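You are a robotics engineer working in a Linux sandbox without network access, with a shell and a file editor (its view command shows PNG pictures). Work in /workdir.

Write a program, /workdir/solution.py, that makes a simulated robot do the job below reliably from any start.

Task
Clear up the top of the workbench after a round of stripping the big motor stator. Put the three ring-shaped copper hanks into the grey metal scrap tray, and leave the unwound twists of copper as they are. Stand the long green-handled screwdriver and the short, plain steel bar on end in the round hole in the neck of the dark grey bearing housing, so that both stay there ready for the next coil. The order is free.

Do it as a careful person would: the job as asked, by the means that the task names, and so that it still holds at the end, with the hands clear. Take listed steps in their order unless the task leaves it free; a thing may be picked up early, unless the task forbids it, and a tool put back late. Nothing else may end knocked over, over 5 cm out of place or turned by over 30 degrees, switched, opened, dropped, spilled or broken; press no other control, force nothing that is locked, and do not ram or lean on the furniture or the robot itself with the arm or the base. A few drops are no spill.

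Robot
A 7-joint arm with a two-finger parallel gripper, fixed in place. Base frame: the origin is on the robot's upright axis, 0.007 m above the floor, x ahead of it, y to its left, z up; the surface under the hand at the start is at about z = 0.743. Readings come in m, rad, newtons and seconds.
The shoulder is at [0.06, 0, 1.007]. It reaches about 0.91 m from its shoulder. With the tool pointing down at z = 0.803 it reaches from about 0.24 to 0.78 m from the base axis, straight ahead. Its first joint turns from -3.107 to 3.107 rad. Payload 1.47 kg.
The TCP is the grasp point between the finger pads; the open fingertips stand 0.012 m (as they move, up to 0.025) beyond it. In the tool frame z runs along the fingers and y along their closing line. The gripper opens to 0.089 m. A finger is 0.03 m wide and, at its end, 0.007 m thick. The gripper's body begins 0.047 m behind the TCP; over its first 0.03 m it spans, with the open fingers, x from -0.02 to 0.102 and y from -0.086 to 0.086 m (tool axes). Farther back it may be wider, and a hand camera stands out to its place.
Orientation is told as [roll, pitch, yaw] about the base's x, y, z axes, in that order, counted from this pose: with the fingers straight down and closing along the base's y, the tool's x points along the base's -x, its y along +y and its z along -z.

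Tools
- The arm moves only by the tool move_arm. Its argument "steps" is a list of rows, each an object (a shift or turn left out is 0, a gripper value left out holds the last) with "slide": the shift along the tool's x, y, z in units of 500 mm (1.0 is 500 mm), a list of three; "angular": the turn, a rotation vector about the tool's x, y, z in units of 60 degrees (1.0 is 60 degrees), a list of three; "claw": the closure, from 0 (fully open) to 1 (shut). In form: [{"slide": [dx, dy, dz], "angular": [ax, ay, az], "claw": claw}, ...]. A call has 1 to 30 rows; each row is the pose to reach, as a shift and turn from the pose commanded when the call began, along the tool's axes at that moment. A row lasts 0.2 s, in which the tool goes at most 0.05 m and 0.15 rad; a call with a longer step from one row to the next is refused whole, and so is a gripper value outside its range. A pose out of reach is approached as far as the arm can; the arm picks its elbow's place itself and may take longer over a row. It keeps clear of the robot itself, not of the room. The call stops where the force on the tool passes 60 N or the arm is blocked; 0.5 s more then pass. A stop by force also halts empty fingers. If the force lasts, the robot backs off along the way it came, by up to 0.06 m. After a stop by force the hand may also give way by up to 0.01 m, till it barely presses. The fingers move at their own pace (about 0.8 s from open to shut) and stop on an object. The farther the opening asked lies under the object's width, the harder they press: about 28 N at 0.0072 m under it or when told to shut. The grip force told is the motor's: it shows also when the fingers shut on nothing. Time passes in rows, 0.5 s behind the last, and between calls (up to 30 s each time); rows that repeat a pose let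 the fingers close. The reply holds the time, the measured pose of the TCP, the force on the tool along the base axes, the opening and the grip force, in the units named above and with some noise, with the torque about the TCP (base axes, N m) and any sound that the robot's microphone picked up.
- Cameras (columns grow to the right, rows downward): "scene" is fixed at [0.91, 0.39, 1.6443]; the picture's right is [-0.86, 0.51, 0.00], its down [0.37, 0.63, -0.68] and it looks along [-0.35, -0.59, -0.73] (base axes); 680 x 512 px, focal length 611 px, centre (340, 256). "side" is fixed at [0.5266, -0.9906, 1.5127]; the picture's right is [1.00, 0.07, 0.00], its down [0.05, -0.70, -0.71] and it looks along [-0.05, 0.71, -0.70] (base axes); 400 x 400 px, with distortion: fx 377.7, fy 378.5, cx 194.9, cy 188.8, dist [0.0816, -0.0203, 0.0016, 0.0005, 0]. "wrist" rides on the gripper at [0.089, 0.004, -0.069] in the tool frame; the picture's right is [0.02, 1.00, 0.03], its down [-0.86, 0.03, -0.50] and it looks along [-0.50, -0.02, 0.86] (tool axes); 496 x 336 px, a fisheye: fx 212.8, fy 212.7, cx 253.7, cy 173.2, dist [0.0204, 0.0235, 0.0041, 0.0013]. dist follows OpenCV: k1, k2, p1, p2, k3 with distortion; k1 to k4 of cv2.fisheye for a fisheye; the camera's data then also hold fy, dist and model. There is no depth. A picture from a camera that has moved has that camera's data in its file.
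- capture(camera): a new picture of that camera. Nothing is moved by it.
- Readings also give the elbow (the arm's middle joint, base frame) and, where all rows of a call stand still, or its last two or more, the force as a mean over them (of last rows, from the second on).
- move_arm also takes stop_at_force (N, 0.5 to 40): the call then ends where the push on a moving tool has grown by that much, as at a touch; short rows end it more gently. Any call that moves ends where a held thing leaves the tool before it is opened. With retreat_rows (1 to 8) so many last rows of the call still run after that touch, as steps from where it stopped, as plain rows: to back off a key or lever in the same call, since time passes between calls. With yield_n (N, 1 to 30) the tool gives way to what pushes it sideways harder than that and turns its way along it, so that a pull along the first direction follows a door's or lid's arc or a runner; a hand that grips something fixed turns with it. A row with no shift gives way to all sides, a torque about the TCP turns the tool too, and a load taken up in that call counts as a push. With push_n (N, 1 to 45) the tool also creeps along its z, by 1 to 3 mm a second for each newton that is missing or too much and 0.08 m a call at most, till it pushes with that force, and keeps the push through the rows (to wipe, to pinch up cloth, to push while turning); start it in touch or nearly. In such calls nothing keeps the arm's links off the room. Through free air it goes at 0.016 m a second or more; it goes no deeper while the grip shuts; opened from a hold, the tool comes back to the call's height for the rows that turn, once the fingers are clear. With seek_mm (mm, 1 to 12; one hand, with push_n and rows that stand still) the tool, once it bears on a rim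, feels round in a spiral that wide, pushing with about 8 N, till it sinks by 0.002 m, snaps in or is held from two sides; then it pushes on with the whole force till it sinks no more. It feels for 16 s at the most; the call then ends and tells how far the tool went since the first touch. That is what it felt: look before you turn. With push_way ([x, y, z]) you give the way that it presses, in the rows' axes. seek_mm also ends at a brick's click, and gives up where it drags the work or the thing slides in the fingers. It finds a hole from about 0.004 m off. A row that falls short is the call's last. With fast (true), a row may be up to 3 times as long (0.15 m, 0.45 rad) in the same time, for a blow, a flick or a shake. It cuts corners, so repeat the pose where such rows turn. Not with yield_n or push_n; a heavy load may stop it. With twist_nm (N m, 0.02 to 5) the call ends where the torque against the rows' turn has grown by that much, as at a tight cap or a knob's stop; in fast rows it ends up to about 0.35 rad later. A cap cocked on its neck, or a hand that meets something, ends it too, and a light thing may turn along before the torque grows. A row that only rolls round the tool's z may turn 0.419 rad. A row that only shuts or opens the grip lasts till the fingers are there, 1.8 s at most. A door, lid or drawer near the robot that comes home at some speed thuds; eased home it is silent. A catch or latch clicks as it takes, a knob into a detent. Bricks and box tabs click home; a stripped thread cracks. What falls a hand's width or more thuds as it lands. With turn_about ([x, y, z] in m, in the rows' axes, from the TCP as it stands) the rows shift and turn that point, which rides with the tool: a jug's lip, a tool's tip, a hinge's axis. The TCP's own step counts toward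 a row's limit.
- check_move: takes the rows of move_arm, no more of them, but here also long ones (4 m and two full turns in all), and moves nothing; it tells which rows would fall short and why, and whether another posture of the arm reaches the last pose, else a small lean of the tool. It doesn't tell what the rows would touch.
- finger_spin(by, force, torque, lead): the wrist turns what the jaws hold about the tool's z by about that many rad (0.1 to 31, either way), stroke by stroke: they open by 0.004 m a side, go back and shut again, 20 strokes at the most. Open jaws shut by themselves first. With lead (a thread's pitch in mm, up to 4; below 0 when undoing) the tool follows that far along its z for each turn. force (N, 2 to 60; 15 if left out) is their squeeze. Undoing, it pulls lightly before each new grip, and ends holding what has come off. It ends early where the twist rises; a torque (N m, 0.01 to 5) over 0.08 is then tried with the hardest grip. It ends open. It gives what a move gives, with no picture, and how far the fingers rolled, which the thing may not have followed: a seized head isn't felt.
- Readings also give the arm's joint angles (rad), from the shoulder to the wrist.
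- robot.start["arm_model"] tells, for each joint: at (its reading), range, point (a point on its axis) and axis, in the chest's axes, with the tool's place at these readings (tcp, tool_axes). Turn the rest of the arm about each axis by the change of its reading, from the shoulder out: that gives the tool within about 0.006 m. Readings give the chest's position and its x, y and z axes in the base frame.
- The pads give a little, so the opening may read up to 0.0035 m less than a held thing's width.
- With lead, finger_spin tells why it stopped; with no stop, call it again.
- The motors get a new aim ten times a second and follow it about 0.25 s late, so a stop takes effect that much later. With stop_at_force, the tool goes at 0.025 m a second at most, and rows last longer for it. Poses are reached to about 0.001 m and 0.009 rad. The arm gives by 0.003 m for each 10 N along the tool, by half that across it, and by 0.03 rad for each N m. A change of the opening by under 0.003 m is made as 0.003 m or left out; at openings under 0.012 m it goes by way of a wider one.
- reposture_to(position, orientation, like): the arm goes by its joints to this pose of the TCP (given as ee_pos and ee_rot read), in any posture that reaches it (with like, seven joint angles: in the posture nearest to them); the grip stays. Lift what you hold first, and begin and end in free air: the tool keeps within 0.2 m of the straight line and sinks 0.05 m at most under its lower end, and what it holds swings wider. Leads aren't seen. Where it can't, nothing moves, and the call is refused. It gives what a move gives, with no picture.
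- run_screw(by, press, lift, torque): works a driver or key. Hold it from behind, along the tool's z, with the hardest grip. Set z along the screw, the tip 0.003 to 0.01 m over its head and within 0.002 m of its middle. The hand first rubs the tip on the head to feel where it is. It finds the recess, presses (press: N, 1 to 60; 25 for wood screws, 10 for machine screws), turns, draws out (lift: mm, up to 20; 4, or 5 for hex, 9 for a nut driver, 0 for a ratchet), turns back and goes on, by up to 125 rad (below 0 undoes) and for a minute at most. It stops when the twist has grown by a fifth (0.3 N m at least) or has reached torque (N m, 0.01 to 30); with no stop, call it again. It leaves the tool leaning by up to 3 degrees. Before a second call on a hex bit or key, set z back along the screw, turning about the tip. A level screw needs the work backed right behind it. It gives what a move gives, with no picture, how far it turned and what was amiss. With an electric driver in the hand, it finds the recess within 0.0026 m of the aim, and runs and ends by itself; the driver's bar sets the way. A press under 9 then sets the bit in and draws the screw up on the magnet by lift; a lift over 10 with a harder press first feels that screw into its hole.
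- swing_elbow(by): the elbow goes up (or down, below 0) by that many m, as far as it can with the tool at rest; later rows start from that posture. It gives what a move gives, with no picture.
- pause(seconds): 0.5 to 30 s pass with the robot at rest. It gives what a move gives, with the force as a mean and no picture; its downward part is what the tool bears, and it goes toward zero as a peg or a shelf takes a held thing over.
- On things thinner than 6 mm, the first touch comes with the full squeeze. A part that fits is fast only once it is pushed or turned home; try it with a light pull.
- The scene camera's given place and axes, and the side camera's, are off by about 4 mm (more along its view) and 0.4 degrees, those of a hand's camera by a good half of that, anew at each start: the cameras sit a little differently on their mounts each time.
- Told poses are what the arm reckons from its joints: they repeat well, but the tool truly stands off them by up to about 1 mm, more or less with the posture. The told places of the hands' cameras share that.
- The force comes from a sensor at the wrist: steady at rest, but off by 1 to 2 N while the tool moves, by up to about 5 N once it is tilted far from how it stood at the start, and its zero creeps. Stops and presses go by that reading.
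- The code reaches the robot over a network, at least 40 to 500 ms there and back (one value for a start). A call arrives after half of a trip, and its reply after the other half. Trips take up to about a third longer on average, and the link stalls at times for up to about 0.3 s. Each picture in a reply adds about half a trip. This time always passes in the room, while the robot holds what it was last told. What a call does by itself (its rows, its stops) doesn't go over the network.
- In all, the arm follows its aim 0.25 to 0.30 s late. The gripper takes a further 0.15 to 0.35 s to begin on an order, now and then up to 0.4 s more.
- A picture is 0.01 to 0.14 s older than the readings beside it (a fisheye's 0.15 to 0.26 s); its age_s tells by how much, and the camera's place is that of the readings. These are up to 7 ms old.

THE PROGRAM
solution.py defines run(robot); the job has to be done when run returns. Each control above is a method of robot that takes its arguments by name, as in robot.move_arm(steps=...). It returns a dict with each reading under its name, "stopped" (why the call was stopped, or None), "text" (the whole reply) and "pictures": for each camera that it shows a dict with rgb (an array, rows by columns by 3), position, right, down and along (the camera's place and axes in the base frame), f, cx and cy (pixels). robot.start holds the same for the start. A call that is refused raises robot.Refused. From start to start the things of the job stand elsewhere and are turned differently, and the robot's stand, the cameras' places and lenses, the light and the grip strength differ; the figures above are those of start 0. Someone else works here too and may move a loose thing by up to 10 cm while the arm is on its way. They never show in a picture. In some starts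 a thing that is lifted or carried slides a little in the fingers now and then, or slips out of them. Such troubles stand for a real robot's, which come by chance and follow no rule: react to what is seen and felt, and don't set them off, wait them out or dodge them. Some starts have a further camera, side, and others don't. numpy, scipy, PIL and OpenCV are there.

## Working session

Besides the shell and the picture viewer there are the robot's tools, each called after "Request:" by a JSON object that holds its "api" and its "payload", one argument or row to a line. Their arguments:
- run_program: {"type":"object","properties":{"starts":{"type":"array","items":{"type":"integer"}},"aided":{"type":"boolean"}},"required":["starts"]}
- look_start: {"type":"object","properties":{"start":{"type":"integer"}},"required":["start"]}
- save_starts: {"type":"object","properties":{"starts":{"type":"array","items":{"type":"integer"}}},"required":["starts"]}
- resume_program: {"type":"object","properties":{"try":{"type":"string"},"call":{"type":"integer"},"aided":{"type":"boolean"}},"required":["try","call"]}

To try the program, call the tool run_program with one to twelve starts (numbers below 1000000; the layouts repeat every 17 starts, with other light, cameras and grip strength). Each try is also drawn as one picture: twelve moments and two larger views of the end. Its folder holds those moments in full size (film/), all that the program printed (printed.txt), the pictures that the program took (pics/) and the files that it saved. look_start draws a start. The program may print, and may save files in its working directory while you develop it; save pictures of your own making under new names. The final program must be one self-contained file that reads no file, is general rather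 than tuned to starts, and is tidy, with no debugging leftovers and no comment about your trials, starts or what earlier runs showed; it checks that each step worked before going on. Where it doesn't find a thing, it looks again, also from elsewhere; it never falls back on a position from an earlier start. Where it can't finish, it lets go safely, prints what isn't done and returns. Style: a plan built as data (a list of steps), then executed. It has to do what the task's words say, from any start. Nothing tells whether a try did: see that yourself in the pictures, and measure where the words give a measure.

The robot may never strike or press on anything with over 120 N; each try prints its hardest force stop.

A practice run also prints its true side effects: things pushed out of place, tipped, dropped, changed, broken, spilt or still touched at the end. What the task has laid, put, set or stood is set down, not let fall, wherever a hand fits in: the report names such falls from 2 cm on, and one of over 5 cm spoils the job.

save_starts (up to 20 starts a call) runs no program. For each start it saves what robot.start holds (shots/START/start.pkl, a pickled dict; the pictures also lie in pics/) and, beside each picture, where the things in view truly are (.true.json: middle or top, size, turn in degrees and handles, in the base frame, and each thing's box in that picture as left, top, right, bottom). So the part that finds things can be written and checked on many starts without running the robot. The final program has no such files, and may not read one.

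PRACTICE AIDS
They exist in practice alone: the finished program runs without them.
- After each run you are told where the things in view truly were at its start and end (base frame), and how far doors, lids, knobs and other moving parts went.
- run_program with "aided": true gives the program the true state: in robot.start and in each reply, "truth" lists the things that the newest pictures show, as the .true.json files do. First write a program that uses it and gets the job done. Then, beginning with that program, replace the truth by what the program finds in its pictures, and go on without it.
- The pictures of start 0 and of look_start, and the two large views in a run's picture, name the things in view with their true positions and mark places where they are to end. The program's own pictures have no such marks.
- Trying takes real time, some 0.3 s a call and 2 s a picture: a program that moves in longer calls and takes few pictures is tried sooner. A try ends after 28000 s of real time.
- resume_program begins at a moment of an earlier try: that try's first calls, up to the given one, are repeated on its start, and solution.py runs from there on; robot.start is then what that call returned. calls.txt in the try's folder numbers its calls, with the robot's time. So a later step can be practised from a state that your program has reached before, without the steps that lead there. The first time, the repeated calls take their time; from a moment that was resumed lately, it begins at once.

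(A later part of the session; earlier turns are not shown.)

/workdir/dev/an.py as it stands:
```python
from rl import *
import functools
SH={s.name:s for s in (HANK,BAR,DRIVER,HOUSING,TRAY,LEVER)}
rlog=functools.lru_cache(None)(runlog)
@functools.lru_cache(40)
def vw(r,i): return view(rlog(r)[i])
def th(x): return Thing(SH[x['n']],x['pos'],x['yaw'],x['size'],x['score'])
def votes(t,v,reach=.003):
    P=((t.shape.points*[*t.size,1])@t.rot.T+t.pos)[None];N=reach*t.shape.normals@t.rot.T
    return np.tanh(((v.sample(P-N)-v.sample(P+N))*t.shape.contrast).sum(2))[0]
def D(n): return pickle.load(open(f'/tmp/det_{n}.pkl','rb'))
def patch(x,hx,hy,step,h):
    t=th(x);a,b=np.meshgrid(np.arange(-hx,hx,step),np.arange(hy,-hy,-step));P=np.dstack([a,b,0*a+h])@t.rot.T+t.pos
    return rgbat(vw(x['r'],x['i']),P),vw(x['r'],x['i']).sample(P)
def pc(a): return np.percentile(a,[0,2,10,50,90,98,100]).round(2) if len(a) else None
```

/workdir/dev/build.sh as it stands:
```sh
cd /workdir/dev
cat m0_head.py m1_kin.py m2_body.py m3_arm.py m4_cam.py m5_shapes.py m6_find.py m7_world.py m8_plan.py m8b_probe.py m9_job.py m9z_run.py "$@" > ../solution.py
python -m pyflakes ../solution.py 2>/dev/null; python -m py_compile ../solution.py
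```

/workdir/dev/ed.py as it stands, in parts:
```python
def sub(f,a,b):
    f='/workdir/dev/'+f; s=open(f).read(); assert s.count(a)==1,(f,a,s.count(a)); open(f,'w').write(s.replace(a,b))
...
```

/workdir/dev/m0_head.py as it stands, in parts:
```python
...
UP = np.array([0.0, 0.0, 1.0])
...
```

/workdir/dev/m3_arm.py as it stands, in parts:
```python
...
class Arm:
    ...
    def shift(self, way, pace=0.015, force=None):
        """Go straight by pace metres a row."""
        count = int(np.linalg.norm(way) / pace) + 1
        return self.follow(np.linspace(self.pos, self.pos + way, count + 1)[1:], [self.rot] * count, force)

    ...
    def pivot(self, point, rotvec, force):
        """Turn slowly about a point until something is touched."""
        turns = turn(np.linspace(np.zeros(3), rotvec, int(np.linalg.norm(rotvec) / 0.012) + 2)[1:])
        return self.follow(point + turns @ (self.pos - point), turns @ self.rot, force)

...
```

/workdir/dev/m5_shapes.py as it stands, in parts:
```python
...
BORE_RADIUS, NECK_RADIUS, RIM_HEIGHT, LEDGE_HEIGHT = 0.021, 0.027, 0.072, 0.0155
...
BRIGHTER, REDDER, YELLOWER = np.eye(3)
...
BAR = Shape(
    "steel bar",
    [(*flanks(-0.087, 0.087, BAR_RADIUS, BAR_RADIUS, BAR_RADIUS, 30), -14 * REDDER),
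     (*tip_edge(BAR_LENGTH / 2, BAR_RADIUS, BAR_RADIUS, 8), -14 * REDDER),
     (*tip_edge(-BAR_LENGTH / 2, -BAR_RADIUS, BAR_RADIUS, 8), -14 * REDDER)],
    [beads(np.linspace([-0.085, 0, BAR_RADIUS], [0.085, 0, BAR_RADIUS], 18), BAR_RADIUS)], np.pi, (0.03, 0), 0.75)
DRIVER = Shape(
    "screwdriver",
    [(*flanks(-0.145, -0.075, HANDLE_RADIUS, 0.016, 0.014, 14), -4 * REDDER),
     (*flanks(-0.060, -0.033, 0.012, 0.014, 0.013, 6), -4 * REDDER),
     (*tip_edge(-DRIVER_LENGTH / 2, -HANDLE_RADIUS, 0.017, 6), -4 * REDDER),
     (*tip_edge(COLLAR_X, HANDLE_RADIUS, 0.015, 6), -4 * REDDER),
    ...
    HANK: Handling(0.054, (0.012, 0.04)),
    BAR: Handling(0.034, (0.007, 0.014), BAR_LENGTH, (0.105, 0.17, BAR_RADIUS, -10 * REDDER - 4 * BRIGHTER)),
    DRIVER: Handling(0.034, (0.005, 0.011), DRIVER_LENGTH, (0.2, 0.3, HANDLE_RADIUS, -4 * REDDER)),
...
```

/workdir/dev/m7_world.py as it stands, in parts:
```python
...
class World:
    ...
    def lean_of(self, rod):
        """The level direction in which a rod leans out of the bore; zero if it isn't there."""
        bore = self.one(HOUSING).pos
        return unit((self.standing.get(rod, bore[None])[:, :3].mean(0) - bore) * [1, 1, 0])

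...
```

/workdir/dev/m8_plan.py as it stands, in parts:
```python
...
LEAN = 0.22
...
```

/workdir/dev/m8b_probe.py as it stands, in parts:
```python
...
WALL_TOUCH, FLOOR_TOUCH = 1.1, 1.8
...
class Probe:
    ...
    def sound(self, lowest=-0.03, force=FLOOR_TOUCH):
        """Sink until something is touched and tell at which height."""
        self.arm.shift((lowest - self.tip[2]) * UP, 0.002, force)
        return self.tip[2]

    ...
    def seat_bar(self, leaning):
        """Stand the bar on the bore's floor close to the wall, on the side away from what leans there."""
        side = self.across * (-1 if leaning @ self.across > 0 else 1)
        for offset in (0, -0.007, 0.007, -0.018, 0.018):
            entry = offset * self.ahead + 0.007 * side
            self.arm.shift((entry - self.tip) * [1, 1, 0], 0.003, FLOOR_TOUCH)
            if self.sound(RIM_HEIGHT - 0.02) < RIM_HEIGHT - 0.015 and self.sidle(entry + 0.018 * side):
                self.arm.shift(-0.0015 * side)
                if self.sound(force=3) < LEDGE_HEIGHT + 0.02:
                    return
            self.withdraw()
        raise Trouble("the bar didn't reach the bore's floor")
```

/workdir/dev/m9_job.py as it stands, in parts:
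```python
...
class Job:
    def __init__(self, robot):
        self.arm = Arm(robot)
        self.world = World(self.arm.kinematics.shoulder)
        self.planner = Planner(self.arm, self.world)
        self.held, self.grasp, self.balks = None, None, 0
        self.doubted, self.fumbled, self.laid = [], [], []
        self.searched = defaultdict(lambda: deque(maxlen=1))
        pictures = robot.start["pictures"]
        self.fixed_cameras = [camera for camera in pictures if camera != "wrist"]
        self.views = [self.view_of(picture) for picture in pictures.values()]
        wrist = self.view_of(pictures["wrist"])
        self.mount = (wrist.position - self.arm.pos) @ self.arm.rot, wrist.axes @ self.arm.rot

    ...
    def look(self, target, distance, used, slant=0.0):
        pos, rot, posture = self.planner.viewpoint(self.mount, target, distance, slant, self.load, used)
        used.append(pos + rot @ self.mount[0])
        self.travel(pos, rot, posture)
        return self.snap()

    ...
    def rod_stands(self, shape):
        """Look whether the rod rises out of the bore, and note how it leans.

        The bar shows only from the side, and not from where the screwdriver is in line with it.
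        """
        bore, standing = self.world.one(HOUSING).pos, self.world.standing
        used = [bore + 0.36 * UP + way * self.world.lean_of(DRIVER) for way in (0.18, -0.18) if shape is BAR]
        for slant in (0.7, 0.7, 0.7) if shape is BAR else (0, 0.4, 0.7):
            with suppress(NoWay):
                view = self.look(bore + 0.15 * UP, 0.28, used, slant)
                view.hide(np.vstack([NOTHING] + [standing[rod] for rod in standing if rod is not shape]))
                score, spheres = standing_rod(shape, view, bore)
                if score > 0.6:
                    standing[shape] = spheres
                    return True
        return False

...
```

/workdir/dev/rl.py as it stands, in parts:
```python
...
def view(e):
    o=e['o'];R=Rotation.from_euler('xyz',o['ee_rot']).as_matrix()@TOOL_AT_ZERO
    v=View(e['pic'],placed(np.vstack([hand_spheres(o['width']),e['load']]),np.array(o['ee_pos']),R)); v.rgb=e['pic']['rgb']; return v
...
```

```bash
cd /workdir/dev; cat m7_world.py m8_plan.py; cat bs2.py; cat dbg.py lg.sh
```

```text
# ---------------------------------------------------------------- what is known of the bench

ROUGH_BENCH_HEIGHT = 0.75
TALLEST_CLUTTER = 0.45
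SECTORS = 120


class World:
    """The things found so far, and how far out from the shoulder the bench has been seen to be clear."""

    def __init__(self, shoulder):
        self.shoulder, self.top, self.middle = shoulder, ROUGH_BENCH_HEIGHT, None
        self.things, self.standing = [], {}
        self.clear_to = np.full(SECTORS, 0.45)
        self.column = beads(np.linspace(shoulder - 0.3 * UP, shoulder, 8), 0.09)

    def all(self, shape):
        return [thing for thing in self.things if thing.shape is shape]

    def one(self, shape):
        if not self.all(shape):
            raise Trouble(f"the {shape.name} hasn't been found")
        return self.all(shape)[0]

    def forget(self, things):
        self.things = [thing for thing in self.things if thing not in things]

    def enter(self, thing):
        self.forget([old for old in self.all(thing.shape) if thing.shape is not HANK or old.distance(thing.pos) < 0.03])
        self.things.append(thing)
        if thing.shape is not LEVER:
            inner = replace(thing, size=thing.size * 0.75) if thing.shape is TRAY else thing
            sector, radius = self.polar(inner.spheres)
            for step in (-1, 0, 1):
                np.maximum.at(self.clear_to, (sector + step) % SECTORS, radius)
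            self.clear_to = grey_closing(self.clear_to, 9, mode="wrap")

    def in_tray(self, thing):
        return any((np.abs((thing.spheres[:, :3] - tray.pos) @ tray.rot)[:, :2] < TRAY_HALF * tray.size).all()
                   for tray in self.all(TRAY))

    def lean_of(self, rod):
        """The level direction in which a rod leans out of the bore; zero if it isn't there."""
        bore = self.one(HOUSING).pos
        return unit((self.standing.get(rod, bore[None])[:, :3].mean(0) - bore) * [1, 1, 0])

    def polar(self, spheres):
        offset = spheres[..., :2] - self.shoulder[:2]
        sector = np.round(bearing(offset) * SECTORS / (2 * np.pi)).astype(int) % SECTORS
        return sector, np.linalg.norm(offset, axis=-1) + spheres[..., 3]

    def heights(self, spheres):
        return spheres[..., 2] - spheres[..., 3] - self.top

    def trespass(self, spheres):
        """How far each set of spheres pokes into the clutter behind the things of the job."""
        sector, radius = self.polar(spheres)
        return np.minimum(radius - self.clear_to[sector], TALLEST_CLUTTER - self.heights(spheres)).max(-1)

    def gap(self, spheres, but=None):
        """The least distance from each set of spheres to the known things, up to 0.05 m."""
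        solids = np.vstack([self.column, *self.standing.values()] + [t.spheres for t in self.things if t is not but])
        gaps = np.full(spheres.shape[:-1], 0.05)
        for radius in np.unique(solids[:, 3]):
            centres, reach = solids[solids[:, 3] == radius, :3], radius + 0.1
            near = ((spheres[..., :3] > centres.min(0) - reach) & (spheres[..., :3] < centres.max(0) + reach)).all(-1)
            distance = cKDTree(centres).query(spheres[near][:, :3], distance_upper_bound=reach)[0]
            gaps[near] = np.minimum(gaps[near], distance - radius - spheres[near][:, 3])
        return gaps.min(-1)


# ---------------------------------------------------------------- choosing poses and routes

NOTHING = np.zeros((0, 4))
HOVER = 0.06
LEAN = 0.22
RETREAT = 0.09


def over(value, limit):
    return np.maximum(value - limit, 0)


@dataclass
class Grasps:
    """Tool poses in a thing's own frame, with a cost each."""
    pos: np.ndarray
    rot: np.ndarray
    cost: np.ndarray

    def __getitem__(self, index):
        return Grasps(self.pos[index], self.rot[index], self.cost[index])

    def tool(self, pos, rot):
        """The tool poses when the thing is at the given poses."""
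        return pos + (rot @ self.pos[..., None])[..., 0], rot @ self.rot


def pinches(sites, tilts, leans, opening):
    """Grasps from above at sites (x, y, direction of the wall or rod, cost), with the fingertips just off the bench.

    Tilts turn the tool about its closing line and leans about the wall or rod; both are (angle, cost).
    """
    tip = fingertip(opening)
    corners = np.array(list(product((-0.015, 0.015), (-opening / 2 - 0.007, opening / 2 + 0.007), (tip,))))
    either_way = [sorted({(sign * angle, cost) for angle, cost in turns for sign in (1, -1)}) for turns in (tilts, leans)]
    x, y, way, cost, flip, tilt, tilt_cost, lean, lean_cost = np.array(
        [np.hstack(choice) for choice in product(sites, (0, np.pi), *either_way)]).T
    rot = Rotation.from_euler("ZXY", np.column_stack([way + flip, lean, tilt])).as_matrix() @ TOOL_AT_ZERO
    pos = np.column_stack([x, y, 0 * x]) - rot[:, :, 2] * (tip - 0.007)
    pos[:, 2] = 0.001 - (rot[:, 2] @ corners.T).min(1)
    return Grasps(pos, rot, cost + tilt_cost + lean_cost)


def grasps_on(thing):
    if thing.shape is HANK:
        points, normals = oval(*HANK_AXES * thing.size, 0, 16)
        sites = [(*point[:2], bearing(normal) + np.pi / 2, 0.6 * abs(normal[0])) for point, normal in zip(points, normals)]
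        tilts, leans = [(0, 0), (0.2, 0.2), (0.35, 0.6), (0.5, 1.4), (0.7, 3)], [(0, 0), (0.12, 1)]
    elif thing.shape is DRIVER:
        sites = [(COLLAR_X + 0.025 + x, 0, 0, 60 * x) for x in (0, 0.01, 0.02, 0.035, 0.05, 0.08)]
        tilts, leans = [(0, 0), (0.12, 0.3), (0.24, 1.5), (0.4, 4)], [(0, 0), (0.1, 0.3), (0.2, 0.9), (0.3, 2.5)]
    else:
        sites = [(x, 0, 0, 300 * x * x) for x in np.linspace(-0.06, 0.06, 9)]
        tilts, leans = [(0, 0), (0.12, 0.1), (0.24, 0.5), (0.36, 1.5), (0.5, 3)], [(0, 0), (0.08, 1)]
    return pinches(sites, tilts, leans, HANDLING[thing.shape].opening)


class Planner:
    def __init__(self, arm, world):
        self.arm, self.world, self.kinematics = arm, world, arm.kinematics

    def body(self, postures, width, load=NOTHING):
        """Spheres round the arm, the hand and its load."""
        pos, rot, points, axes = self.kinematics.forward(postures)
        return np.concatenate([link_spheres(points, axes), placed(np.vstack([hand_spheres(width), load]), pos, rot)], 1)

    def strain(self, q):
        """The cost of postures near a joint's end, a stretched or folded elbow or a straight wrist."""
        margin = np.minimum(q - self.kinematics.low, self.kinematics.high - q)
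        return (6 * (over(0.5, margin) ** 2).sum(1) + 6 * over(0.8, q[:, 3]) ** 2 + 6 * over(q[:, 3], 2.5) ** 2
                + 12 * over(0.7, q[:, 5]) ** 2 + 12 * over(-0.3, q[:, 1]) ** 2)

    def rate(self, stations, width, load=NOTHING, but=None):
        """Cost and first posture of many manoeuvres, each passing one pose of every station (positions, rotations)."""
        postures, strain, gap, trespass = [], 0, np.inf, 0
        for pos, rot in stations:
            q, reached = self.kinematics.solve(pos, rot, postures[-1] if postures else None)
            postures.append(q)
            spheres = self.body(q, width, load)
            heights = self.world.heights(spheres)
            bulk = heights[:, spheres[0, :, 3] > 0.016].min(1)
            gap = np.minimum(gap, np.minimum(self.world.gap(spheres, but), bulk - 0.015))
            possible = reached & (q[:, 3] > 0.6) & (q[:, 5] > 0.2) & (heights.min(1) > -0.007)
            strain = np.maximum(strain, np.where(possible, self.strain(q), np.inf))
            trespass = np.maximum(trespass, self.world.trespass(spheres))
        crowding = np.where(gap < -0.006, np.inf, 40 * over(0.025, gap) + 400 * over(0.006, gap))
        return strain + crowding + 15 * over(trespass, 0.01) + 40 * over(trespass, 0.06), postures[0]

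    def effort(self, start, end):
        return 0.25 * np.linalg.norm(end - start, axis=-1)

    def cheapest(self, costs, rate):
        """Index and posture of the best choice; rate prices a batch of indices on top of their own costs."""
        order, best = np.argsort(costs)[:4000], (np.inf, None, None)
        for batch in np.array_split(order, len(order) // 400 + 1):
            if not len(batch) or costs[batch[0]] > best[0] - 0.8:
                break
            extra, postures = rate(batch)
            pick = (costs[batch] + extra).argmin()
            best = min(best, (costs[batch[pick]] + extra[pick], batch[pick], postures[pick]), key=lambda b: b[0])
        if best[1] is None:
            raise NoWay("no free pose is in reach")
        return best[1:]

    def route(self, goal, load):
        """Postures that take the tool to the goal, as near to a straight line as clears everything."""
        random, t = np.random.default_rng(0), np.linspace(0, 1, 37)[:, None]
        direct = self.arm.joints + t * (goal - self.arm.joints)
        blend = 13.5 * t * (1 - t) * np.hstack([2 / 3 - t, t - 1 / 3])
        track, turns = self.kinematics.forward(direct[::12])[:2]
        thirds = np.linspace(track[0], track[-1], 4)[1:3]

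        def curves(detours):
            rot = turn(4 * detours[..., 3:].reshape(-1, 3)) @ np.tile(turns[1:3], (len(detours), 1, 1))
            seeds = np.tile(direct[[12, 24]], (len(detours), 1))
            knots = self.kinematics.solve((thirds + detours[..., :3]).reshape(-1, 3), rot, seeds)[0]
            return direct + blend @ (knots - seeds).reshape(-1, 2, 7)

        def margins(postures):
            q = postures.reshape(-1, 7)
            spheres = self.body(q, self.arm.width, load)
            found = [self.world.gap(spheres) - 0.02, self.world.heights(spheres).min(1) - 0.055,
                     0.03 - self.world.trespass(spheres), 0.01 * (1 - self.strain(q))]
            return np.stack(found, -1).reshape(*postures.shape[:-1], -1)

        allowed = np.minimum(margins(direct[[0, -1]]).min(0), 0)
        detours = np.zeros((1, 2, 6))
        for spread in (0.04, 0.07, 0.04, 0.02, 0.1, 0.05, 0.02, 0.1, 0.05, 0.02, 0.01):
            postures = curves(detours)
            lack = over(allowed, margins(postures))
            best = (30 * (lack.max(1) + 2 * lack.mean(1)).sum(1) + np.linalg.norm(detours, axis=(1, 2))).argmin()
            if lack[best].max() < 0.004:
                break
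            changes = spread * random.normal(size=(50, 2, 6)) * (random.random((50, 2, 6)) < 0.4)
            changes[:5] = np.multiply.outer((0, 0.015, 0.03, 0.06, 0.1), [np.eye(6)[2]])
            changes[5] = np.pad(track[1:3] - thirds, ((0, 0), (0, 3))) - detours[best]
            detours = detours[best] + changes
        if lack[best].max() > 0.012:
            raise NoWay("no free route was found")
        return postures[best]

    def viewpoint(self, mount, target, distance, best_slant, load, used):
        """A tool pose that shows the target to the wrist camera, away from the places already used."""
        place, axes = mount
        sight = unit(axes[2] - 0.25 * axes[1])
        inward = bearing(self.world.shoulder - target)
        slant, side, back, roll = np.array(list(product(
            (0.01, 0.2, 0.4, 0.6, 0.8), (0, -1, 1), (1, 1.25, 1.6), np.arange(10) * np.pi / 5))).T
        ray = -(heading(inward + side) * np.sin(slant)[:, None] + UP * np.cos(slant)[:, None])
        level = Rotation.align_vectors([-UP, heading(inward)], [sight, unit(np.cross(sight, axes[0]))])[0].as_matrix()
        rot = turn(unit(np.cross(-UP, ray)) * slant[:, None]) @ turn(np.outer(roll, UP)) @ level
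        eye = target - ray * distance * back[:, None]
        pos = eye - rot @ place
        cost = 4 * (slant - best_slant) ** 2 + 20 * over(best_slant - 0.1, slant) + 3 * (back - 1)
        cost += sum(25 * over(0.14, np.linalg.norm(eye - u, axis=1)) for u in used)

        def rate(i):
            extra, q = self.rate([(pos[i], rot[i])], self.arm.width, load)
            spheres = self.body(q, self.arm.width, load)
            safe = (self.world.trespass(spheres) < 0.03) & (self.world.gap(spheres) > 0.025)
            return np.where(safe, extra + self.effort(self.arm.joints, q), np.inf), q

        index, posture = self.cheapest(cost, rate)
        return pos[index], rot[index], posture

    def picks(self, thing, grasps, opening, view):
        """The grasps that can be made where the thing lies in a view, priced, and the postures above them."""
        pos, rot = grasps.tool(thing.pos, thing.rot)
        stations = [(pos + thing.up * rise, rot) for rise in (HOVER, HOVER / 2, 0)]
        cost, postures = self.rate(stations, opening, jaw_spheres(opening), but=thing)
        hand = placed(np.vstack([hand_spheres(opening), jaw_spheres(opening)]), pos, rot)
        gap = (cKDTree(stray_copper(view, thing)).query(hand[..., :3], distance_upper_bound=0.05)[0] - hand[..., 3]).min(1)
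        cost += 40 * over(0.015, gap) + 400 * over(0.004, gap)
        usable = np.isfinite(cost)
        return replace(grasps, cost=grasps.cost + cost)[usable], postures[usable]

    def transfer(self, grasps, postures, goals, opening):
        """The best pair of a grasp and a goal, and the posture in which that goal is approached."""
        g, k = np.indices((len(grasps.cost), len(goals.cost))).reshape(2, -1)
        pos, rot = grasps[g].tool(goals.pos[k], goals.rot[k])
        stretch = np.linalg.norm(pos - 0.247 * rot[:, :, 2] - self.world.shoulder, axis=1)
        hint = 60 * over(stretch, 0.7) + 6 * over(rot[:, 2, 2], 0)

        def rate(i):
            cost, q = self.rate(goals.stations(pos[i], rot[i]), opening)
            return cost + self.effort(postures[g[i]], q), q

        index, posture = self.cheapest(grasps.cost[g] + goals.cost[k] + hint, rate)
        return g[index], pos[index], rot[index], posture


@dataclass
class Goals:
    """Poses of a carried thing just above where it is to go, and the tool poses that follow from there."""
    pos: np.ndarray
    rot: np.ndarray
    cost: np.ndarray
    stations: Callable


def tray_goals(world, hank, still_to_come):
    """Places on the tray's floor that keep off its walls and off other hanks, and leave the near side to those to come."""
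    tray, ways = world.one(TRAY), np.arange(24) * np.pi / 12
    long, short = HANK_AXES * hank.size + HANK_WALL / 2

    def extent(angle):
        return np.hypot(long * np.cos(angle), short * np.sin(angle))

    def crowding(pos_a, yaw_a, pos_b, yaw_b):
        reach_a, reach_b = extent(ways - yaw_a[:, None]), extent(ways - yaw_b[:, None])
        gap = ((pos_a[:, None] - pos_b) @ heading(ways).T - reach_a[:, None] - reach_b).max(2)
        return 60 * over(0.014, gap) + np.minimum(600 * over(0.006, gap), 8)

    x, y, yaw = np.array(list(product(np.linspace(-1, 1, 11), np.linspace(-1, 1, 5), np.arange(6) * np.pi / 6))).T
    room = TRAY_HALF * tray.size - 0.02 - np.column_stack([extent(yaw), extent(yaw - np.pi / 2)])
    pos, yaw = tray.pos + (np.column_stack([x, y]) * room) @ tray.rot.T[:2], yaw + tray.yaw
    cost = 500 * over(np.linalg.norm((pos - world.shoulder)[:, :2], axis=1), 0.77) ** 2
    for other in world.all(HANK):
        cost += crowding(pos, yaw, other.pos[None], np.array([other.yaw]))[:, 0] * (other is not hank)
    between = crowding(pos, yaw, pos, yaw)
    second = between + cost
    if still_to_come == 1:
        cost = cost + second.min(1)
    elif still_to_come > 1:
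        cost = cost + [(row[:, None] + row + between).min() for row in second]
    cost -= 4 * still_to_come * (pos - tray.pos) @ unit(tray.pos - world.middle)
    rise = (TRAY_HEIGHT + 0.02) * UP
    return Goals(np.tile(pos + rise, (2, 1)), turn(np.outer(np.r_[yaw, yaw + np.pi], UP)), np.tile(cost, 2),
                 lambda at, rot: [(at, rot), (at - rise, rot)])


def bench_goals(thing):
    """Places on the bench at or near where a thing was taken from."""
    x, y = np.array(list(product((0, -0.03, 0.03), repeat=2))).T
    return Goals(thing.pos + np.column_stack([x, y, HOVER + 0 * x]), np.tile(thing.rot, (len(x), 1, 1)),
                 100 * np.hypot(x, y), lambda at, rot: [(at, rot), (at - HOVER * UP, rot)])


def bore_goals(world, rod):
    """The rod on end over the bore, facing every way: the screwdriver blade down, the bar either way up.

    The screwdriver will lean away from the hand, and had better not do so into the arm's way to the bar.
    """
    bore, length = world.one(HOUSING).pos, HANDLING[rod.shape].length
    way, pitch = np.array(list(product(np.arange(24) * np.pi / 12, (1,) if rod.shape is DRIVER else (1, -1)))).T
    rot = Rotation.from_euler("ZY", np.column_stack([way, pitch * np.pi / 2])).as_matrix()
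    pos = np.tile(bore + (RIM_HEIGHT + 0.025 + length / 2) * UP, (len(way), 1))
    cost = 0 * way
    for bar in world.all(BAR) if rod.shape is DRIVER else ():
        arm_line = cKDTree(np.linspace(world.shoulder, bar.pos, 30)[:, :2])
        cost += 30 * over(0.18, arm_line.query((bore - 0.1 * rot[:, :, 2])[:, :2])[0])

    def stations(at, tool):
        ahead = unit(tool[:, :, 2] * [1, 1, 0])
        down = at - (RIM_HEIGHT + 0.025 - LEDGE_HEIGHT * (rod.shape is BAR)) * UP
        lean = turn(np.cross(UP, ahead) * LEAN * (rod.shape is DRIVER))
        rest = bore + (lean @ (down - bore)[..., None])[..., 0]
        return [(at, tool), (down, tool), (down - RETREAT * ahead, tool), (rest, lean @ tool)]

    return Goals(pos, rot, cost, stations)

from an import *
def variants(view,bore):
    count,random=6000,np.random.default_rng(0)
    feet,axes=resting_poses(BAR,bore,random.uniform(0,2*np.pi,count));feet+=random.normal(0,0.0015,(count,3))
    points=feet[:,None]+np.linspace(.105,.17,16)[:,None]*axes[:,None];rays=points-view.position
    beside=np.linalg.norm(view.position+rays*(bore-view.position)[2]/rays[...,2:]-bore,axis=2)>0.07
    def sc(v):
        v=np.where(beside,v,np.nan);return (np.nansum(v,-1)/np.maximum(np.isfinite(v).sum(-1),12))
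    T=lambda c,r=BAR_RADIUS:tube_votes(view,points,axes[:,None],r,c)
    a=T(-10*REDDER-4*BRIGHTER);b=T(-12*REDDER-12*YELLOWER-4*BRIGHTER);c=T(-15*REDDER-15*YELLOWER);d=T(-8*BRIGHTER)
    return [sc(a.min(0)).max(),sc(a).min(0).max(),sc(b.min(0)).max(),sc(b).min(0).max(),sc(c.min(0)).max(),sc(c).min(0).max(),sc(d.min(0)).max()]
P,N=[],[]
for r in runs('03[0123]*'):
    L=open(f'/workdir/runs/{r}/log.txt').read().split('\n');n=0
    for a,b in zip(L,L[1:]):
        if ' standing s' in b and 'PICTURE' in a and n<8 and r!='031_start210':
            n+=1;i=int(a.split()[3]);e=rlog(r)[i];v=view(e);bore=[t[1] for t in e['things'] if t[0]=='bearing housing'][0]
            D=truths(e,'flat screwdriver')
            if D and cen(D[0])[2]>.86:
                c=cen(D[0]);u=unit((c-bore)*[1,1,0]);ax=unit(c-(bore+u*.017+RIM_HEIGHT*UP));v.hide(rod_spheres(DRIVER,[c-ax*.162],[ax]))
            B=truths(e,'steel bar');yes=bool(B) and cen(B[0])[2]>.82
            if yes and 'steel' in b: P.append(variants(v,bore))
            if not yes: N.append(variants(v,bore))
    rlog.cache_clear()
P,N=np.array(P),np.array(N);print(len(P),len(N))
print('neg',np.percentile(N,[50,90,100],axis=0),sep='\n');print('pos',np.percentile(P,[0,5,10,20,30,50],axis=0),sep='\n');print((P>N.max(0)+.05).mean(0))


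# ---- development logging (not part of the final program)
import pickle, time, functools
np.set_printoptions(precision=3, suppress=True, linewidth=200)
LOG = open('log.txt', 'w'); PICS = []; G = {}
def log(*a): print('%6.1f %5.1f' % (G['job'].arm.reading['time_s'] if 'job' in G else 0, time.process_time()), *a, file=LOG, flush=True)
def brief(x):
    if isinstance(x, Thing): return '<%s %s %.0f %s %.2f>' % (x.shape.name, x.pos, np.degrees(x.yaw), x.size, x.score) + ('' if x.up[2] == 1 else str(x.up))
    if isinstance(x, Shape): return x.name
    if isinstance(x, (list, tuple)): return '[' + ' '.join(map(brief, x[:4])) + ']'
    if isinstance(x, np.ndarray): return str(x) if x.size < 8 else '..'
    if isinstance(x, (float, np.floating)): return '%.4f' % x
    if isinstance(x, (int, bool, str, np.bool_, np.integer)) or x is None: return str(x)
    return '.'
def traced(cls, *names):
    for name in names:
        def make(f, name=name):
            @functools.wraps(f)
            def g(self, *a, **k):
                try: r = f(self, *a, **k)
                except Exception as e: log(name, brief(a), 'RAISED', repr(e)); raise
                log(name, brief(a), '->', brief(r), *(['tip', self.tip, self.arm.reading['ft_force']] if cls is Probe else [])); return r
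            return g
        setattr(cls, name, make(getattr(cls, name)))
traced(Job, 'sightings', 'confirm', 'take', 'put_back', 'next_hank'); traced(Probe, 'sound', 'sidle'); traced(Arm, 'lower', 'pivot', 'raise_elbow')
_init = Job.__init__
def _i(self, robot): _init(self, robot); G['job'] = self
Job.__init__ = _i
_travel = Job.travel
def _t(self, pos, rot, posture):
    _travel(self, pos, rot, posture); log('travel', pos, 'z', rot[:, 2], 'q', posture, 'dq %.2f' % np.abs(posture - self.arm.joints).max())
Job.travel = _t
_open = Arm.open_to
def _o(self, w): _open(self, w); log('open_to', w, self.width, self.reading['ft_force'], self.reading.get('sound') or '')
Arm.open_to = _o
_pic = Arm.picture
def _p(self, camera):
    p = _pic(self, camera); j = G['job']; truth = G.get('truth') or []
    PICS.append(dict(cam=camera, pic=p, o={x: self.reading[x] for x in ('ee_pos', 'ee_rot', 'width')}, load=j.load, truth=truth, top=j.world.top, step=G.get('step'),
                     things=[(t.shape.name, t.pos, t.yaw, t.size) for t in j.world.things]))
    log('PICTURE', len(PICS) - 1, camera); return p
Arm.picture = _p
_follow = Arm.follow
TRACK = []
def _f(self, positions, rotations, force=None):
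    j = G['job']; TRACK.append((np.array(positions), np.array(rotations), self.width, j.load, force, G.get('step'), self.reading['time_s'], self.joints, angle_between(self.measured()[1], self.rot)))
    if FAULT and self.gripping and G.get('carrying') and RND.random() < FAULT.get(j.held.shape.name, 0) and G.setdefault('faults', 0) < FAULT.get('max', 3) and G.get('faulted') != G['step']:
        n = int(RND.uniform(*FAULT['range']) * len(positions)) + 1
        if 'wall' in FAULT:
            tray = j.world.one(TRAY); mid = np.array([p - R @ j.grasp.rot.T @ j.grasp.pos for p, R in zip(positions, rotations)])
            d = (np.abs((mid - tray.pos) @ tray.rot)[:, :2] - TRAY_HALF * tray.size).max(1); want = RND.uniform(*FAULT['wall'])
            n = int(np.argmax(d < want + 0.012)) + 1 if (d < want + 0.012).any() else 0
        if n:
            _follow(self, positions[:n], rotations[:n]); G['faults'] += 1; G['faulted'] = G['step']
            log('!! INJECTED', n, len(positions), self.pos, *(['%.3f' % d[n - 1]] if 'wall' in FAULT else [])); self.open_to(0.07); self.open_to(0); raise Trouble('injected slip')
    try: return _follow(self, positions, rotations, force)
    except NoWay: log('!! SHORT', positions[-1], self.measured()[0], self.joints, self.reading['text'][:400].replace('\n', ' | ')); raise
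Arm.follow = _f
_carry = Job.carry
def _c(self, goals):
    G['carrying'] = True
    try: _carry(self, goals)
    finally: G['carrying'] = False
Job.carry = _c
FAULT = {}; RND = np.random.default_rng()
_sr = standing_rod
def standing_rod(shape, *a):
    r = _sr(shape, *a); d = unit(r[1][-1, :3] - r[1][0, :3]); log('standing', shape.name, '%.2f' % r[0], 'way %.0f lean %.0f' % (np.degrees(bearing(d)), np.degrees(np.arccos(d[2])))); return r
_ex = execute
def execute(job, step, *a):
    G['step'] = step.aim; log('==== STEP', step.aim); r = _ex(job, step, *a); log('==== END', r); return r
_run = run
def run(robot):
    class Spy:
        def __getattr__(s, n): return getattr(robot, n)
        def capture(s, **k):
            o = robot.capture(**k); G['truth'] = o.get('truth'); return o
        def move_arm(s, **k):
            o = robot.move_arm(**k)
            if o.get('sound') or (o['stopped'] and 'as was asked' not in o['stopped']): log('!!', o.get('sound'), o['stopped'])
            if 'leant' in o['text']: log('!! LEANT', [s for s in o['text'].split('\n') if 'leant' in s]); print('LEANT', o['time_s'])
            return o
    spy = Spy()
    if not robot.start.get('pictures'):
        print('resumed', list(robot.start))
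        spy.start = dict(robot.start); spy.start.update(robot.pause(seconds=1))
        spy.start['pictures'] = {c: robot.capture(camera=c)['pictures'][c] for c in ('scene', 'wrist')}
    try: _run(spy)
    finally: pickle.dump(TRACK, open('track.pkl', 'wb')); pickle.dump(PICS, open('log.pkl', 'wb')); print('t=%.0f pics=%d cpu=%.0f top=%.4f' % (G['job'].arm.reading['time_s'], len(PICS), time.process_time(), G['job'].world.top))
# usage: lg.sh run 'from regex' 'to regex' [extra grep -v]
sed -n "/$2/,/$3/p" /workdir/runs/$1/log.txt | sed -E 's/ +0\.7[3-6][0-9]? *\] (-?[0-9]+ \[)/] \1/g; s/  +/ /g' | grep -v -E "${4:-xxxx}" | cut -c1-${W:-210}
```

```bash
cd /workdir/dev; cp -r /workdir/dev /workdir/dev_bak_033; python - <<'E'
from ed import *
sub('m5_shapes.py','-10 * REDDER - 4 * BRIGHTER','-12 * (REDDER + YELLOWER) - 4 * BRIGHTER')
sub('m8b_probe.py','''        """Stand the bar on the bore's floor close to the wall, on the side away from what leans there."""''','''        """Stand the bar on the bore's floor and lean it a little against the rim, on the side away from what leans there."""''')
sub('m8b_probe.py','''                if self.sound(force=3) < LEDGE_HEIGHT + 0.02:
                    return
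''','''                if self.sound(force=3) < LEDGE_HEIGHT + 0.02:
                    self.arm.shift(0.003 * UP)
                    at_rim = self.bore + self.tip + (RIM_HEIGHT - LEDGE_HEIGHT) * UP
                    self.arm.pivot(at_rim, np.cross(UP, side) * LEAN / 2, FLOOR_TOUCH)
                    self.sound()
                    return
''')
sub('m9_job.py','''        used = [bore + 0.36 * UP + way * self.world.lean_of(DRIVER) for way in (0.18, -0.18) if shape is BAR]
''','''        in_line = [bore + 0.36 * UP + way * self.world.lean_of(DRIVER) for way in (0.18, -0.18) if shape is BAR]
''')
sub('m9_job.py','''view = self.look(bore + 0.15 * UP, 0.28, used, slant)''','''view = self.look(bore + 0.15 * UP, 0.28, in_line + self.in_vain, slant)''')
sub('m9_job.py','''                    standing[shape] = spheres
                    return True
''','''                    standing[shape], self.in_vain = spheres, []
                    return True
                self.in_vain.append(view.position)
''')
sub('m9_job.py','''self.doubted, self.fumbled, self.laid = [], [], []''','''self.doubted, self.fumbled, self.laid, self.in_vain = [], [], [], []''')
E
sh build.sh dbg.py; cat an.py rl.py tr.py; ls /workdir/runs | tail -3; ls /workdir/runs/033_start221
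```

```text
from rl import *
import functools
SH={s.name:s for s in (HANK,BAR,DRIVER,HOUSING,TRAY,LEVER)}
rlog=functools.lru_cache(None)(runlog)
@functools.lru_cache(40)
def vw(r,i): return view(rlog(r)[i])
def th(x): return Thing(SH[x['n']],x['pos'],x['yaw'],x['size'],x['score'])
def votes(t,v,reach=.003):
    P=((t.shape.points*[*t.size,1])@t.rot.T+t.pos)[None];N=reach*t.shape.normals@t.rot.T
    return np.tanh(((v.sample(P-N)-v.sample(P+N))*t.shape.contrast).sum(2))[0]
def D(n): return pickle.load(open(f'/tmp/det_{n}.pkl','rb'))
def patch(x,hx,hy,step,h):
    t=th(x);a,b=np.meshgrid(np.arange(-hx,hx,step),np.arange(hy,-hy,-step));P=np.dstack([a,b,0*a+h])@t.rot.T+t.pos
    return rgbat(vw(x['r'],x['i']),P),vw(x['r'],x['i']).sample(P)
def pc(a): return np.percentile(a,[0,2,10,50,90,98,100]).round(2) if len(a) else None
import pickle,glob,json,sys
for f in ['m0_head','m1_kin','m2_body','m3_arm','m4_cam','m5_shapes','m6_find','m7_world','m8_plan','m8b_probe','m9_job']: exec(compile(open(f'/workdir/dev/{f}.py').read(),f,'exec'))
np.set_printoptions(precision=3,suppress=True,linewidth=200)
NAMES={'hank':'tied copper hank','steel bar':'steel bar','screwdriver':'flat screwdriver','bearing housing':'bearing housing','scrap tray':'copper scrap tray','press lever':'press lever'}
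def runlog(name): return pickle.load(open(f'/workdir/runs/{name}/log.pkl','rb'))
def view(e):
    o=e['o'];R=Rotation.from_euler('xyz',o['ee_rot']).as_matrix()@TOOL_AT_ZERO
    v=View(e['pic'],placed(np.vstack([hand_spheres(o['width']),e['load']]),np.array(o['ee_pos']),R)); v.rgb=e['pic']['rgb']; return v
def truths(e,name): return [t for t in e['truth'] if t['name']==name]
def cen(t): return np.array(t.get('centre',t.get('top')))
def rgbat(v,P): return cv2.remap(np.ascontiguousarray(v.rgb[...,::-1]),v.project(P).astype(np.float32),None,cv2.INTER_LINEAR)
def gray(x,lo,hi): return cv2.cvtColor((np.clip(np.nan_to_num((x-lo)/(hi-lo)),0,1)*255).astype(np.uint8),cv2.COLOR_GRAY2BGR)
def heat(x,lo,hi): return cv2.applyColorMap(gray(x,lo,hi),cv2.COLORMAP_TURBO)*np.isfinite(x)[...,None].astype(np.uint8)
def tile(I,n,name='/workdir/pics/v.png'):
    I=list(I)+[np.zeros_like(I[0])]*(-len(I)%n); cv2.imwrite(name,np.vstack([np.hstack(I[i:i+n]) for i in range(0,len(I),n)]))
def dots(im,view,P,col=(0,255,255),k=1):
    for x,y in view.project(P): cv2.circle(im,(int(round((x+.5)*k-.5)),int(round((y+.5)*k-.5))),1 if k>1 else 0,col,-1)
def draw(im,view,thing,col=(0,255,255),k=1): dots(im,view,(thing.shape.points*[*thing.size,1])@thing.rot.T+thing.pos,col,k)
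def bgr(v,k=1): return cv2.resize(np.ascontiguousarray(v.rgb[...,::-1]),None,fx=k,fy=k,interpolation=cv2.INTER_CUBIC)
def runs(pat): return sorted(p.split('/')[-2] for p in glob.glob(f'/workdir/runs/{pat}/log.pkl'))
from rl import *
r=sys.argv[1];t0,t1=map(float,sys.argv[2:4])
T=pickle.load(open(f'/workdir/runs/{r}/track.pkl','rb'))
for p,R,w,load,f,step,t,q,e in T:
    if t0<=t<=t1: print('%.1f n=%d f=%s'%(t,len(p),f),'q0',q,'e%.3f'%e,p[0],'->',p[-1],'z',R[-1][:,2])
033_start226
033_start227
033_start228
calls.txt
film
film.png
log.pkl
log.txt
pics
printed.txt
solution.py
track.pkl
```

Request:
{"api": "run_program", "payload": {
  "starts": [229,230,231,232,233,234],
  "aided": true
}}

```text
start 229: the program ran to its end; ended at 400 s after 181 calls; force stops 0; side effects: none; picture: runs/034_start229/film.png
truly, at the start (base frame, m): tied copper hank middle [0.57, 0.306, 0.757], turned -178.0 degrees; copper scrap tray top [0.617, 0.548, 0.748], turned -89.0 degrees; tied copper hank middle [0.533, 0.172, 0.757], turned -91.0 degrees; tied copper hank middle [0.673, 0.105, 0.757], turned -98.0 degrees; flat screwdriver middle [0.716, -0.027, 0.757], turned 65.0 degrees; steel bar middle [0.717, 0.196, 0.751], turned -11.0 degrees; press lever middle [0.58, -0.273, 0.925], turned to -0.0 degrees (shut 0.0, open 100.0); bearing housing middle [0.574, -0.025, 0.782], turned -99.0 degrees; press ram middle [0.564, -0.37, 0.847], slid to -0.0 (shut 0.0, open 0.038); bolt and nut middle [0.631, -0.23, 0.754], turned -115.0 degrees
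truly, at the end (base frame, m): tied copper hank middle [0.56, 0.592, 0.76], turned -114.0 degrees; copper scrap tray top [0.617, 0.548, 0.748], turned -89.0 degrees; tied copper hank middle [0.584, 0.445, 0.76], turned -29.0 degrees; tied copper hank middle [0.664, 0.546, 0.76], turned 66.0 degrees; flat screwdriver middle [0.569, -0.074, 0.897], turned 86.0 degrees; steel bar middle [0.594, -0.022, 0.852], turned -173.0 degrees; bearing housing middle [0.574, -0.026, 0.782], turned -100.0 degrees; pulled copper coil middle [0.756, 0.304, 0.754]; half drawn copper coil middle [0.867, 0.144, 0.781]; press lever middle [0.58, -0.273, 0.925], turned to -0.0 degrees (shut 0.0, open 100.0); rubber sealing ring middle [0.699, -0.185, 0.748], turned -89.0 degrees; hex nut middle [0.78, -0.147, 0.75], turned -45.0 degrees; burnt copper coil middle [0.941, 0.391, 0.969]
truly, parts that move: press lever turns from 0 (shut) to 100 (open) degrees: -0 at the start, -0 to -0 on the way, -0 at the end; press ram slides from 0 (shut) to 38 (open) mm: -0 at the start, -0 to -0 on the way, -0 at the end
All done.
t=400 pics=33 cpu=20 top=0.7458

start 230: the program ran to its end; ended at 395 s after 181 calls; force stops 0; side effects: none; picture: runs/034_start230/film.png
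truly, at the start (base frame, m): tied copper hank middle [0.553, 0.242, 0.768], turned -175.0 degrees; copper scrap tray top [0.561, 0.492, 0.759], turned -93.0 degrees; tied copper hank middle [0.518, 0.086, 0.768], turned -106.0 degrees; tied copper hank middle [0.628, 0.041, 0.768], turned -90.0 degrees; flat screwdriver middle [0.655, -0.098, 0.768], turned 66.0 degrees; bearing housing bore top [0.526, -0.083, 0.772], turned -80.0 degrees; steel bar middle [0.671, 0.132, 0.762], turned -15.0 degrees; copper scrap tray middle [0.561, 0.492, 0.784], turned -93.0 degrees
truly, at the end (base frame, m): tied copper hank middle [0.506, 0.574, 0.771], turned 114.0 degrees; copper scrap tray top [0.561, 0.492, 0.759], turned -93.0 degrees; tied copper hank middle [0.604, 0.466, 0.771], turned -2.0 degrees; tied copper hank middle [0.511, 0.384, 0.771], turned -1.0 degrees; flat screwdriver middle [0.508, -0.128, 0.908], turned 71.0 degrees; steel bar middle [0.544, -0.077, 0.863], turned -150.0 degrees; bearing housing middle [0.526, -0.083, 0.793], turned -80.0 degrees; half drawn copper coil middle [0.818, 0.07, 0.792]; pulled copper coil middle [0.718, 0.238, 0.765]; press lever middle [0.503, -0.326, 0.936], turned to -0.0 degrees (shut 0.0, open 100.0); 21 mm shim ring middle [0.688, -0.215, 0.758], turned -112.0 degrees; burnt copper coil middle [0.936, 0.268, 1.016]; rubber sealing ring middle [0.628, -0.246, 0.759], turned -93.0 degrees; burnt copper coil middle [0.908, 0.312, 0.979]
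truly, parts that move: press lever turns from 0 (shut) to 100 (open) degrees: -0 at the start, -0 to -0 on the way, -0 at the end; press ram slides from 0 (shut) to 38 (open) mm: -0 at the start, -0 to -0 on the way, -0 at the end
All done.
t=395 pics=34 cpu=18 top=0.7571

start 231: the program ran to its end; ended at 422 s after 182 calls; force stops 0; side effects: none; picture: runs/034_start231/film.png
truly, at the start (base frame, m): tied copper hank middle [0.712, 0.296, 0.756], turned 14.0 degrees; copper scrap tray top [0.689, 0.541, 0.748], turned -91.0 degrees; tied copper hank middle [0.68, 0.159, 0.756], turned -78.0 degrees; tied copper hank middle [0.783, 0.083, 0.756], turned -77.0 degrees; flat screwdriver middle [0.813, -0.048, 0.757], turned 67.0 degrees; bearing housing bore top [0.674, -0.04, 0.761], turned -92.0 degrees; steel bar middle [0.824, 0.184, 0.751], turned -13.0 degrees
truly, at the end (base frame, m): tied copper hank middle [0.623, 0.55, 0.759], turned 90.0 degrees; copper scrap tray top [0.689, 0.541, 0.748], turned -91.0 degrees; tied copper hank middle [0.642, 0.427, 0.759], turned 178.0 degrees; tied copper hank middle [0.756, 0.449, 0.759], turned -93.0 degrees; flat screwdriver middle [0.677, -0.088, 0.897], turned 96.0 degrees; bearing housing bore top [0.674, -0.04, 0.761], turned -92.0 degrees; steel bar middle [0.656, -0.042, 0.852], turned -17.0 degrees; pulled copper coil middle [0.868, 0.29, 0.754]; bearing housing middle [0.674, -0.04, 0.781], turned -92.0 degrees; copper scrap tray middle [0.689, 0.541, 0.774], turned -91.0 degrees; half drawn copper coil middle [0.972, 0.125, 0.781]
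truly, parts that move: press lever turns from 0 (shut) to 100 (open) degrees: -0 at the start, -0 to -0 on the way, -0 at the end; press ram slides from 0 (shut) to 38 (open) mm: -0 at the start, -0 to -0 on the way, -0 at the end
All done.
t=422 pics=34 cpu=18 top=0.7522

start 232: the program ran to its end; ended at 376 s after 182 calls; force stops 0; side effects: none; picture: runs/034_start232/film.png
truly, at the start (base frame, m): tied copper hank middle [0.704, 0.267, 0.754], turned -18.0 degrees; copper scrap tray top [0.704, 0.5, 0.745], turned -93.0 degrees; tied copper hank middle [0.665, 0.129, 0.754], turned -83.0 degrees; tied copper hank middle [0.779, 0.046, 0.754], turned -91.0 degrees; flat screwdriver middle [0.812, -0.082, 0.754], turned 61.0 degrees; steel bar middle [0.828, 0.14, 0.748], turned -15.0 degrees; press lever middle [0.659, -0.318, 0.922], turned to -0.0 degrees (shut 0.0, open 100.0); bearing housing middle [0.685, -0.077, 0.779], turned -78.0 degrees
truly, at the end (base frame, m): tied copper hank middle [0.653, 0.539, 0.757], turned 26.0 degrees; copper scrap tray top [0.704, 0.5, 0.745], turned -93.0 degrees; tied copper hank middle [0.634, 0.417, 0.757], turned 57.0 degrees; tied copper hank middle [0.751, 0.403, 0.757], turned -152.0 degrees; flat screwdriver middle [0.692, -0.125, 0.894], turned 98.0 degrees; bearing housing bore top [0.685, -0.077, 0.758], turned -78.0 degrees; steel bar middle [0.665, -0.075, 0.849], turned -2.0 degrees; pulled copper coil middle [0.875, 0.245, 0.751]; bearing housing middle [0.685, -0.077, 0.779], turned -78.0 degrees; half drawn copper coil middle [0.975, 0.077, 0.778]; burnt copper coil middle [1.066, 0.319, 0.966]; copper scrap tray middle [0.704, 0.5, 0.77], turned -93.0 degrees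; burnt copper coil middle [1.056, 0.349, 0.903]
truly, parts that move: press lever turns from 0 (shut) to 100 (open) degrees: -0 at the start, -0 to -0 on the way, -0 at the end; press ram slides from 0 (shut) to 38 (open) mm: -0 at the start, -0 to -0 on the way, -0 at the end
All done.
t=376 pics=33 cpu=17 top=0.7436

start 233: the program ran to its end; ended at 435 s after 202 calls; force stops 0; side effects: none; picture: runs/034_start233/film.png
truly, at the start (base frame, m): tied copper hank middle [0.612, -0.331, 0.768], turned -52.0 degrees; copper scrap tray top [0.808, -0.148, 0.758], turned -141.0 degrees; tied copper hank middle [0.471, -0.367, 0.768], turned -146.0 degrees; tied copper hank middle [0.512, -0.491, 0.768], turned -127.0 degrees; flat screwdriver middle [0.439, -0.602, 0.768], turned 17.0 degrees; steel bar middle [0.609, -0.468, 0.761], turned -63.0 degrees; press lever middle [0.153, -0.642, 0.935], turned to -0.0 degrees (shut 0.0, open 100.0); bearing housing middle [0.346, -0.502, 0.792], turned -137.0 degrees; press ram middle [0.067, -0.689, 0.858], slid to -0.0 (shut 0.0, open 0.038); bolt and nut middle [0.195, -0.662, 0.764], turned -147.0 degrees; rubber sealing ring middle [0.295, -0.684, 0.758], turned -141.0 degrees; bolt and nut middle [0.236, -0.692, 0.764], turned -163.0 degrees; bolt and nut middle [0.248, -0.726, 0.782], turned -129.0 degrees
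truly, at the end (base frame, m): tied copper hank middle [0.825, -0.057, 0.771], turned 39.0 degrees; copper scrap tray top [0.809, -0.147, 0.758], turned -141.0 degrees; tied copper hank middle [0.703, -0.158, 0.771], turned 40.0 degrees; tied copper hank middle [0.813, -0.201, 0.771], turned -136.0 degrees; flat screwdriver middle [0.303, -0.522, 0.907], turned 24.0 degrees; steel bar middle [0.319, -0.49, 0.853], turned -16.0 degrees; bearing housing middle [0.346, -0.502, 0.792], turned -137.0 degrees; half drawn copper coil middle [0.659, -0.619, 0.791]; pulled copper coil middle [0.744, -0.426, 0.764]; press lever middle [0.153, -0.642, 0.935], turned to -0.0 degrees (shut 0.0, open 100.0); burnt copper coil middle [0.885, -0.579, 1.015]; 21 mm shim ring middle [0.397, -0.733, 0.757], turned -139.0 degrees; rubber sealing ring middle [0.295, -0.684, 0.758], turned -141.0 degrees; burnt copper coil middle [0.9, -0.528, 0.979]; burnt copper coil middle [0.861, -0.652, 1.002]; motor stator middle [0.871, -0.62, 0.965], turned -112.0 degrees
truly, parts that move: press lever turns from 0 (shut) to 100 (open) degrees: -0 at the start, -0 to -0 on the way, -0 at the end; press ram slides from 0 (shut) to 38 (open) mm: -0 at the start, -0 to -0 on the way, -0 at the end
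3 of 3 hanks in the tray: it has left the fingers
All done.
t=435 pics=35 cpu=23 top=0.7566

start 234: the program ran to its end; ended at 523 s after 237 calls; force stops 0; side effects: none; picture: runs/034_start234/film.png
truly, at the start (base frame, m): tied copper hank middle [0.577, -0.277, 0.752], turned -62.0 degrees; copper scrap tray top [0.8, -0.132, 0.744], turned -140.0 degrees; tied copper hank middle [0.465, -0.346, 0.752], turned -147.0 degrees; tied copper hank middle [0.487, -0.464, 0.752], turned -137.0 degrees; flat screwdriver middle [0.414, -0.569, 0.753], turned 14.0 degrees; steel bar middle [0.588, -0.43, 0.747], turned -62.0 degrees; press lever middle [0.137, -0.617, 0.92], turned to -0.0 degrees (shut 0.0, open 100.0); bearing housing middle [0.341, -0.46, 0.777], turned -132.0 degrees; bolt and nut middle [0.203, -0.63, 0.758], turned 43.0 degrees; press ram middle [0.052, -0.666, 0.843], slid to -0.0 (shut 0.0, open 0.038); bolt and nut middle [0.221, -0.664, 0.75], turned -161.0 degrees; rubber sealing ring middle [0.28, -0.655, 0.743], turned -140.0 degrees; bolt and nut middle [0.235, -0.698, 0.77], turned -4.0 degrees
truly, at the end (base frame, m): tied copper hank middle [0.817, -0.048, 0.755], turned -111.0 degrees; copper scrap tray top [0.8, -0.132, 0.744], turned -140.0 degrees; tied copper hank middle [0.797, -0.199, 0.755], turned -169.0 degrees; tied copper hank middle [0.709, -0.132, 0.755], turned -138.0 degrees; flat screwdriver middle [0.3, -0.484, 0.893], turned 32.0 degrees; bearing housing bore top [0.341, -0.46, 0.757], turned -132.0 degrees; steel bar middle [0.318, -0.442, 0.838], turned -29.0 degrees; pulled copper coil middle [0.697, -0.393, 0.75]; bearing housing middle [0.341, -0.46, 0.777], turned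 -132.0 degrees; half drawn copper coil middle [0.642, -0.58, 0.777]; burnt copper coil middle [0.881, -0.482, 0.964]; burnt copper coil middle [0.867, -0.533, 1.001]; burnt copper coil middle [0.897, -0.454, 0.902]; burnt copper coil middle [0.889, -0.46, 0.864]; motor stator middle [0.854, -0.575, 0.95], turned -111.0 degrees; copper scrap tray middle [0.8, -0.132, 0.769], turned -140.0 degrees
truly, parts that move: press lever turns from 0 (shut) to 100 (open) degrees: -0 at the start, -0 to -0 on the way, -0 at the end; press ram slides from 0 (shut) to 38 (open) mm: -0 at the start, -0 to -0 on the way, -0 at the end
the bench felt: the bench wasn't felt where it should be
the steel bar standing in the housing: not seen
All done.
t=523 pics=52 cpu=24 top=0.7414
```

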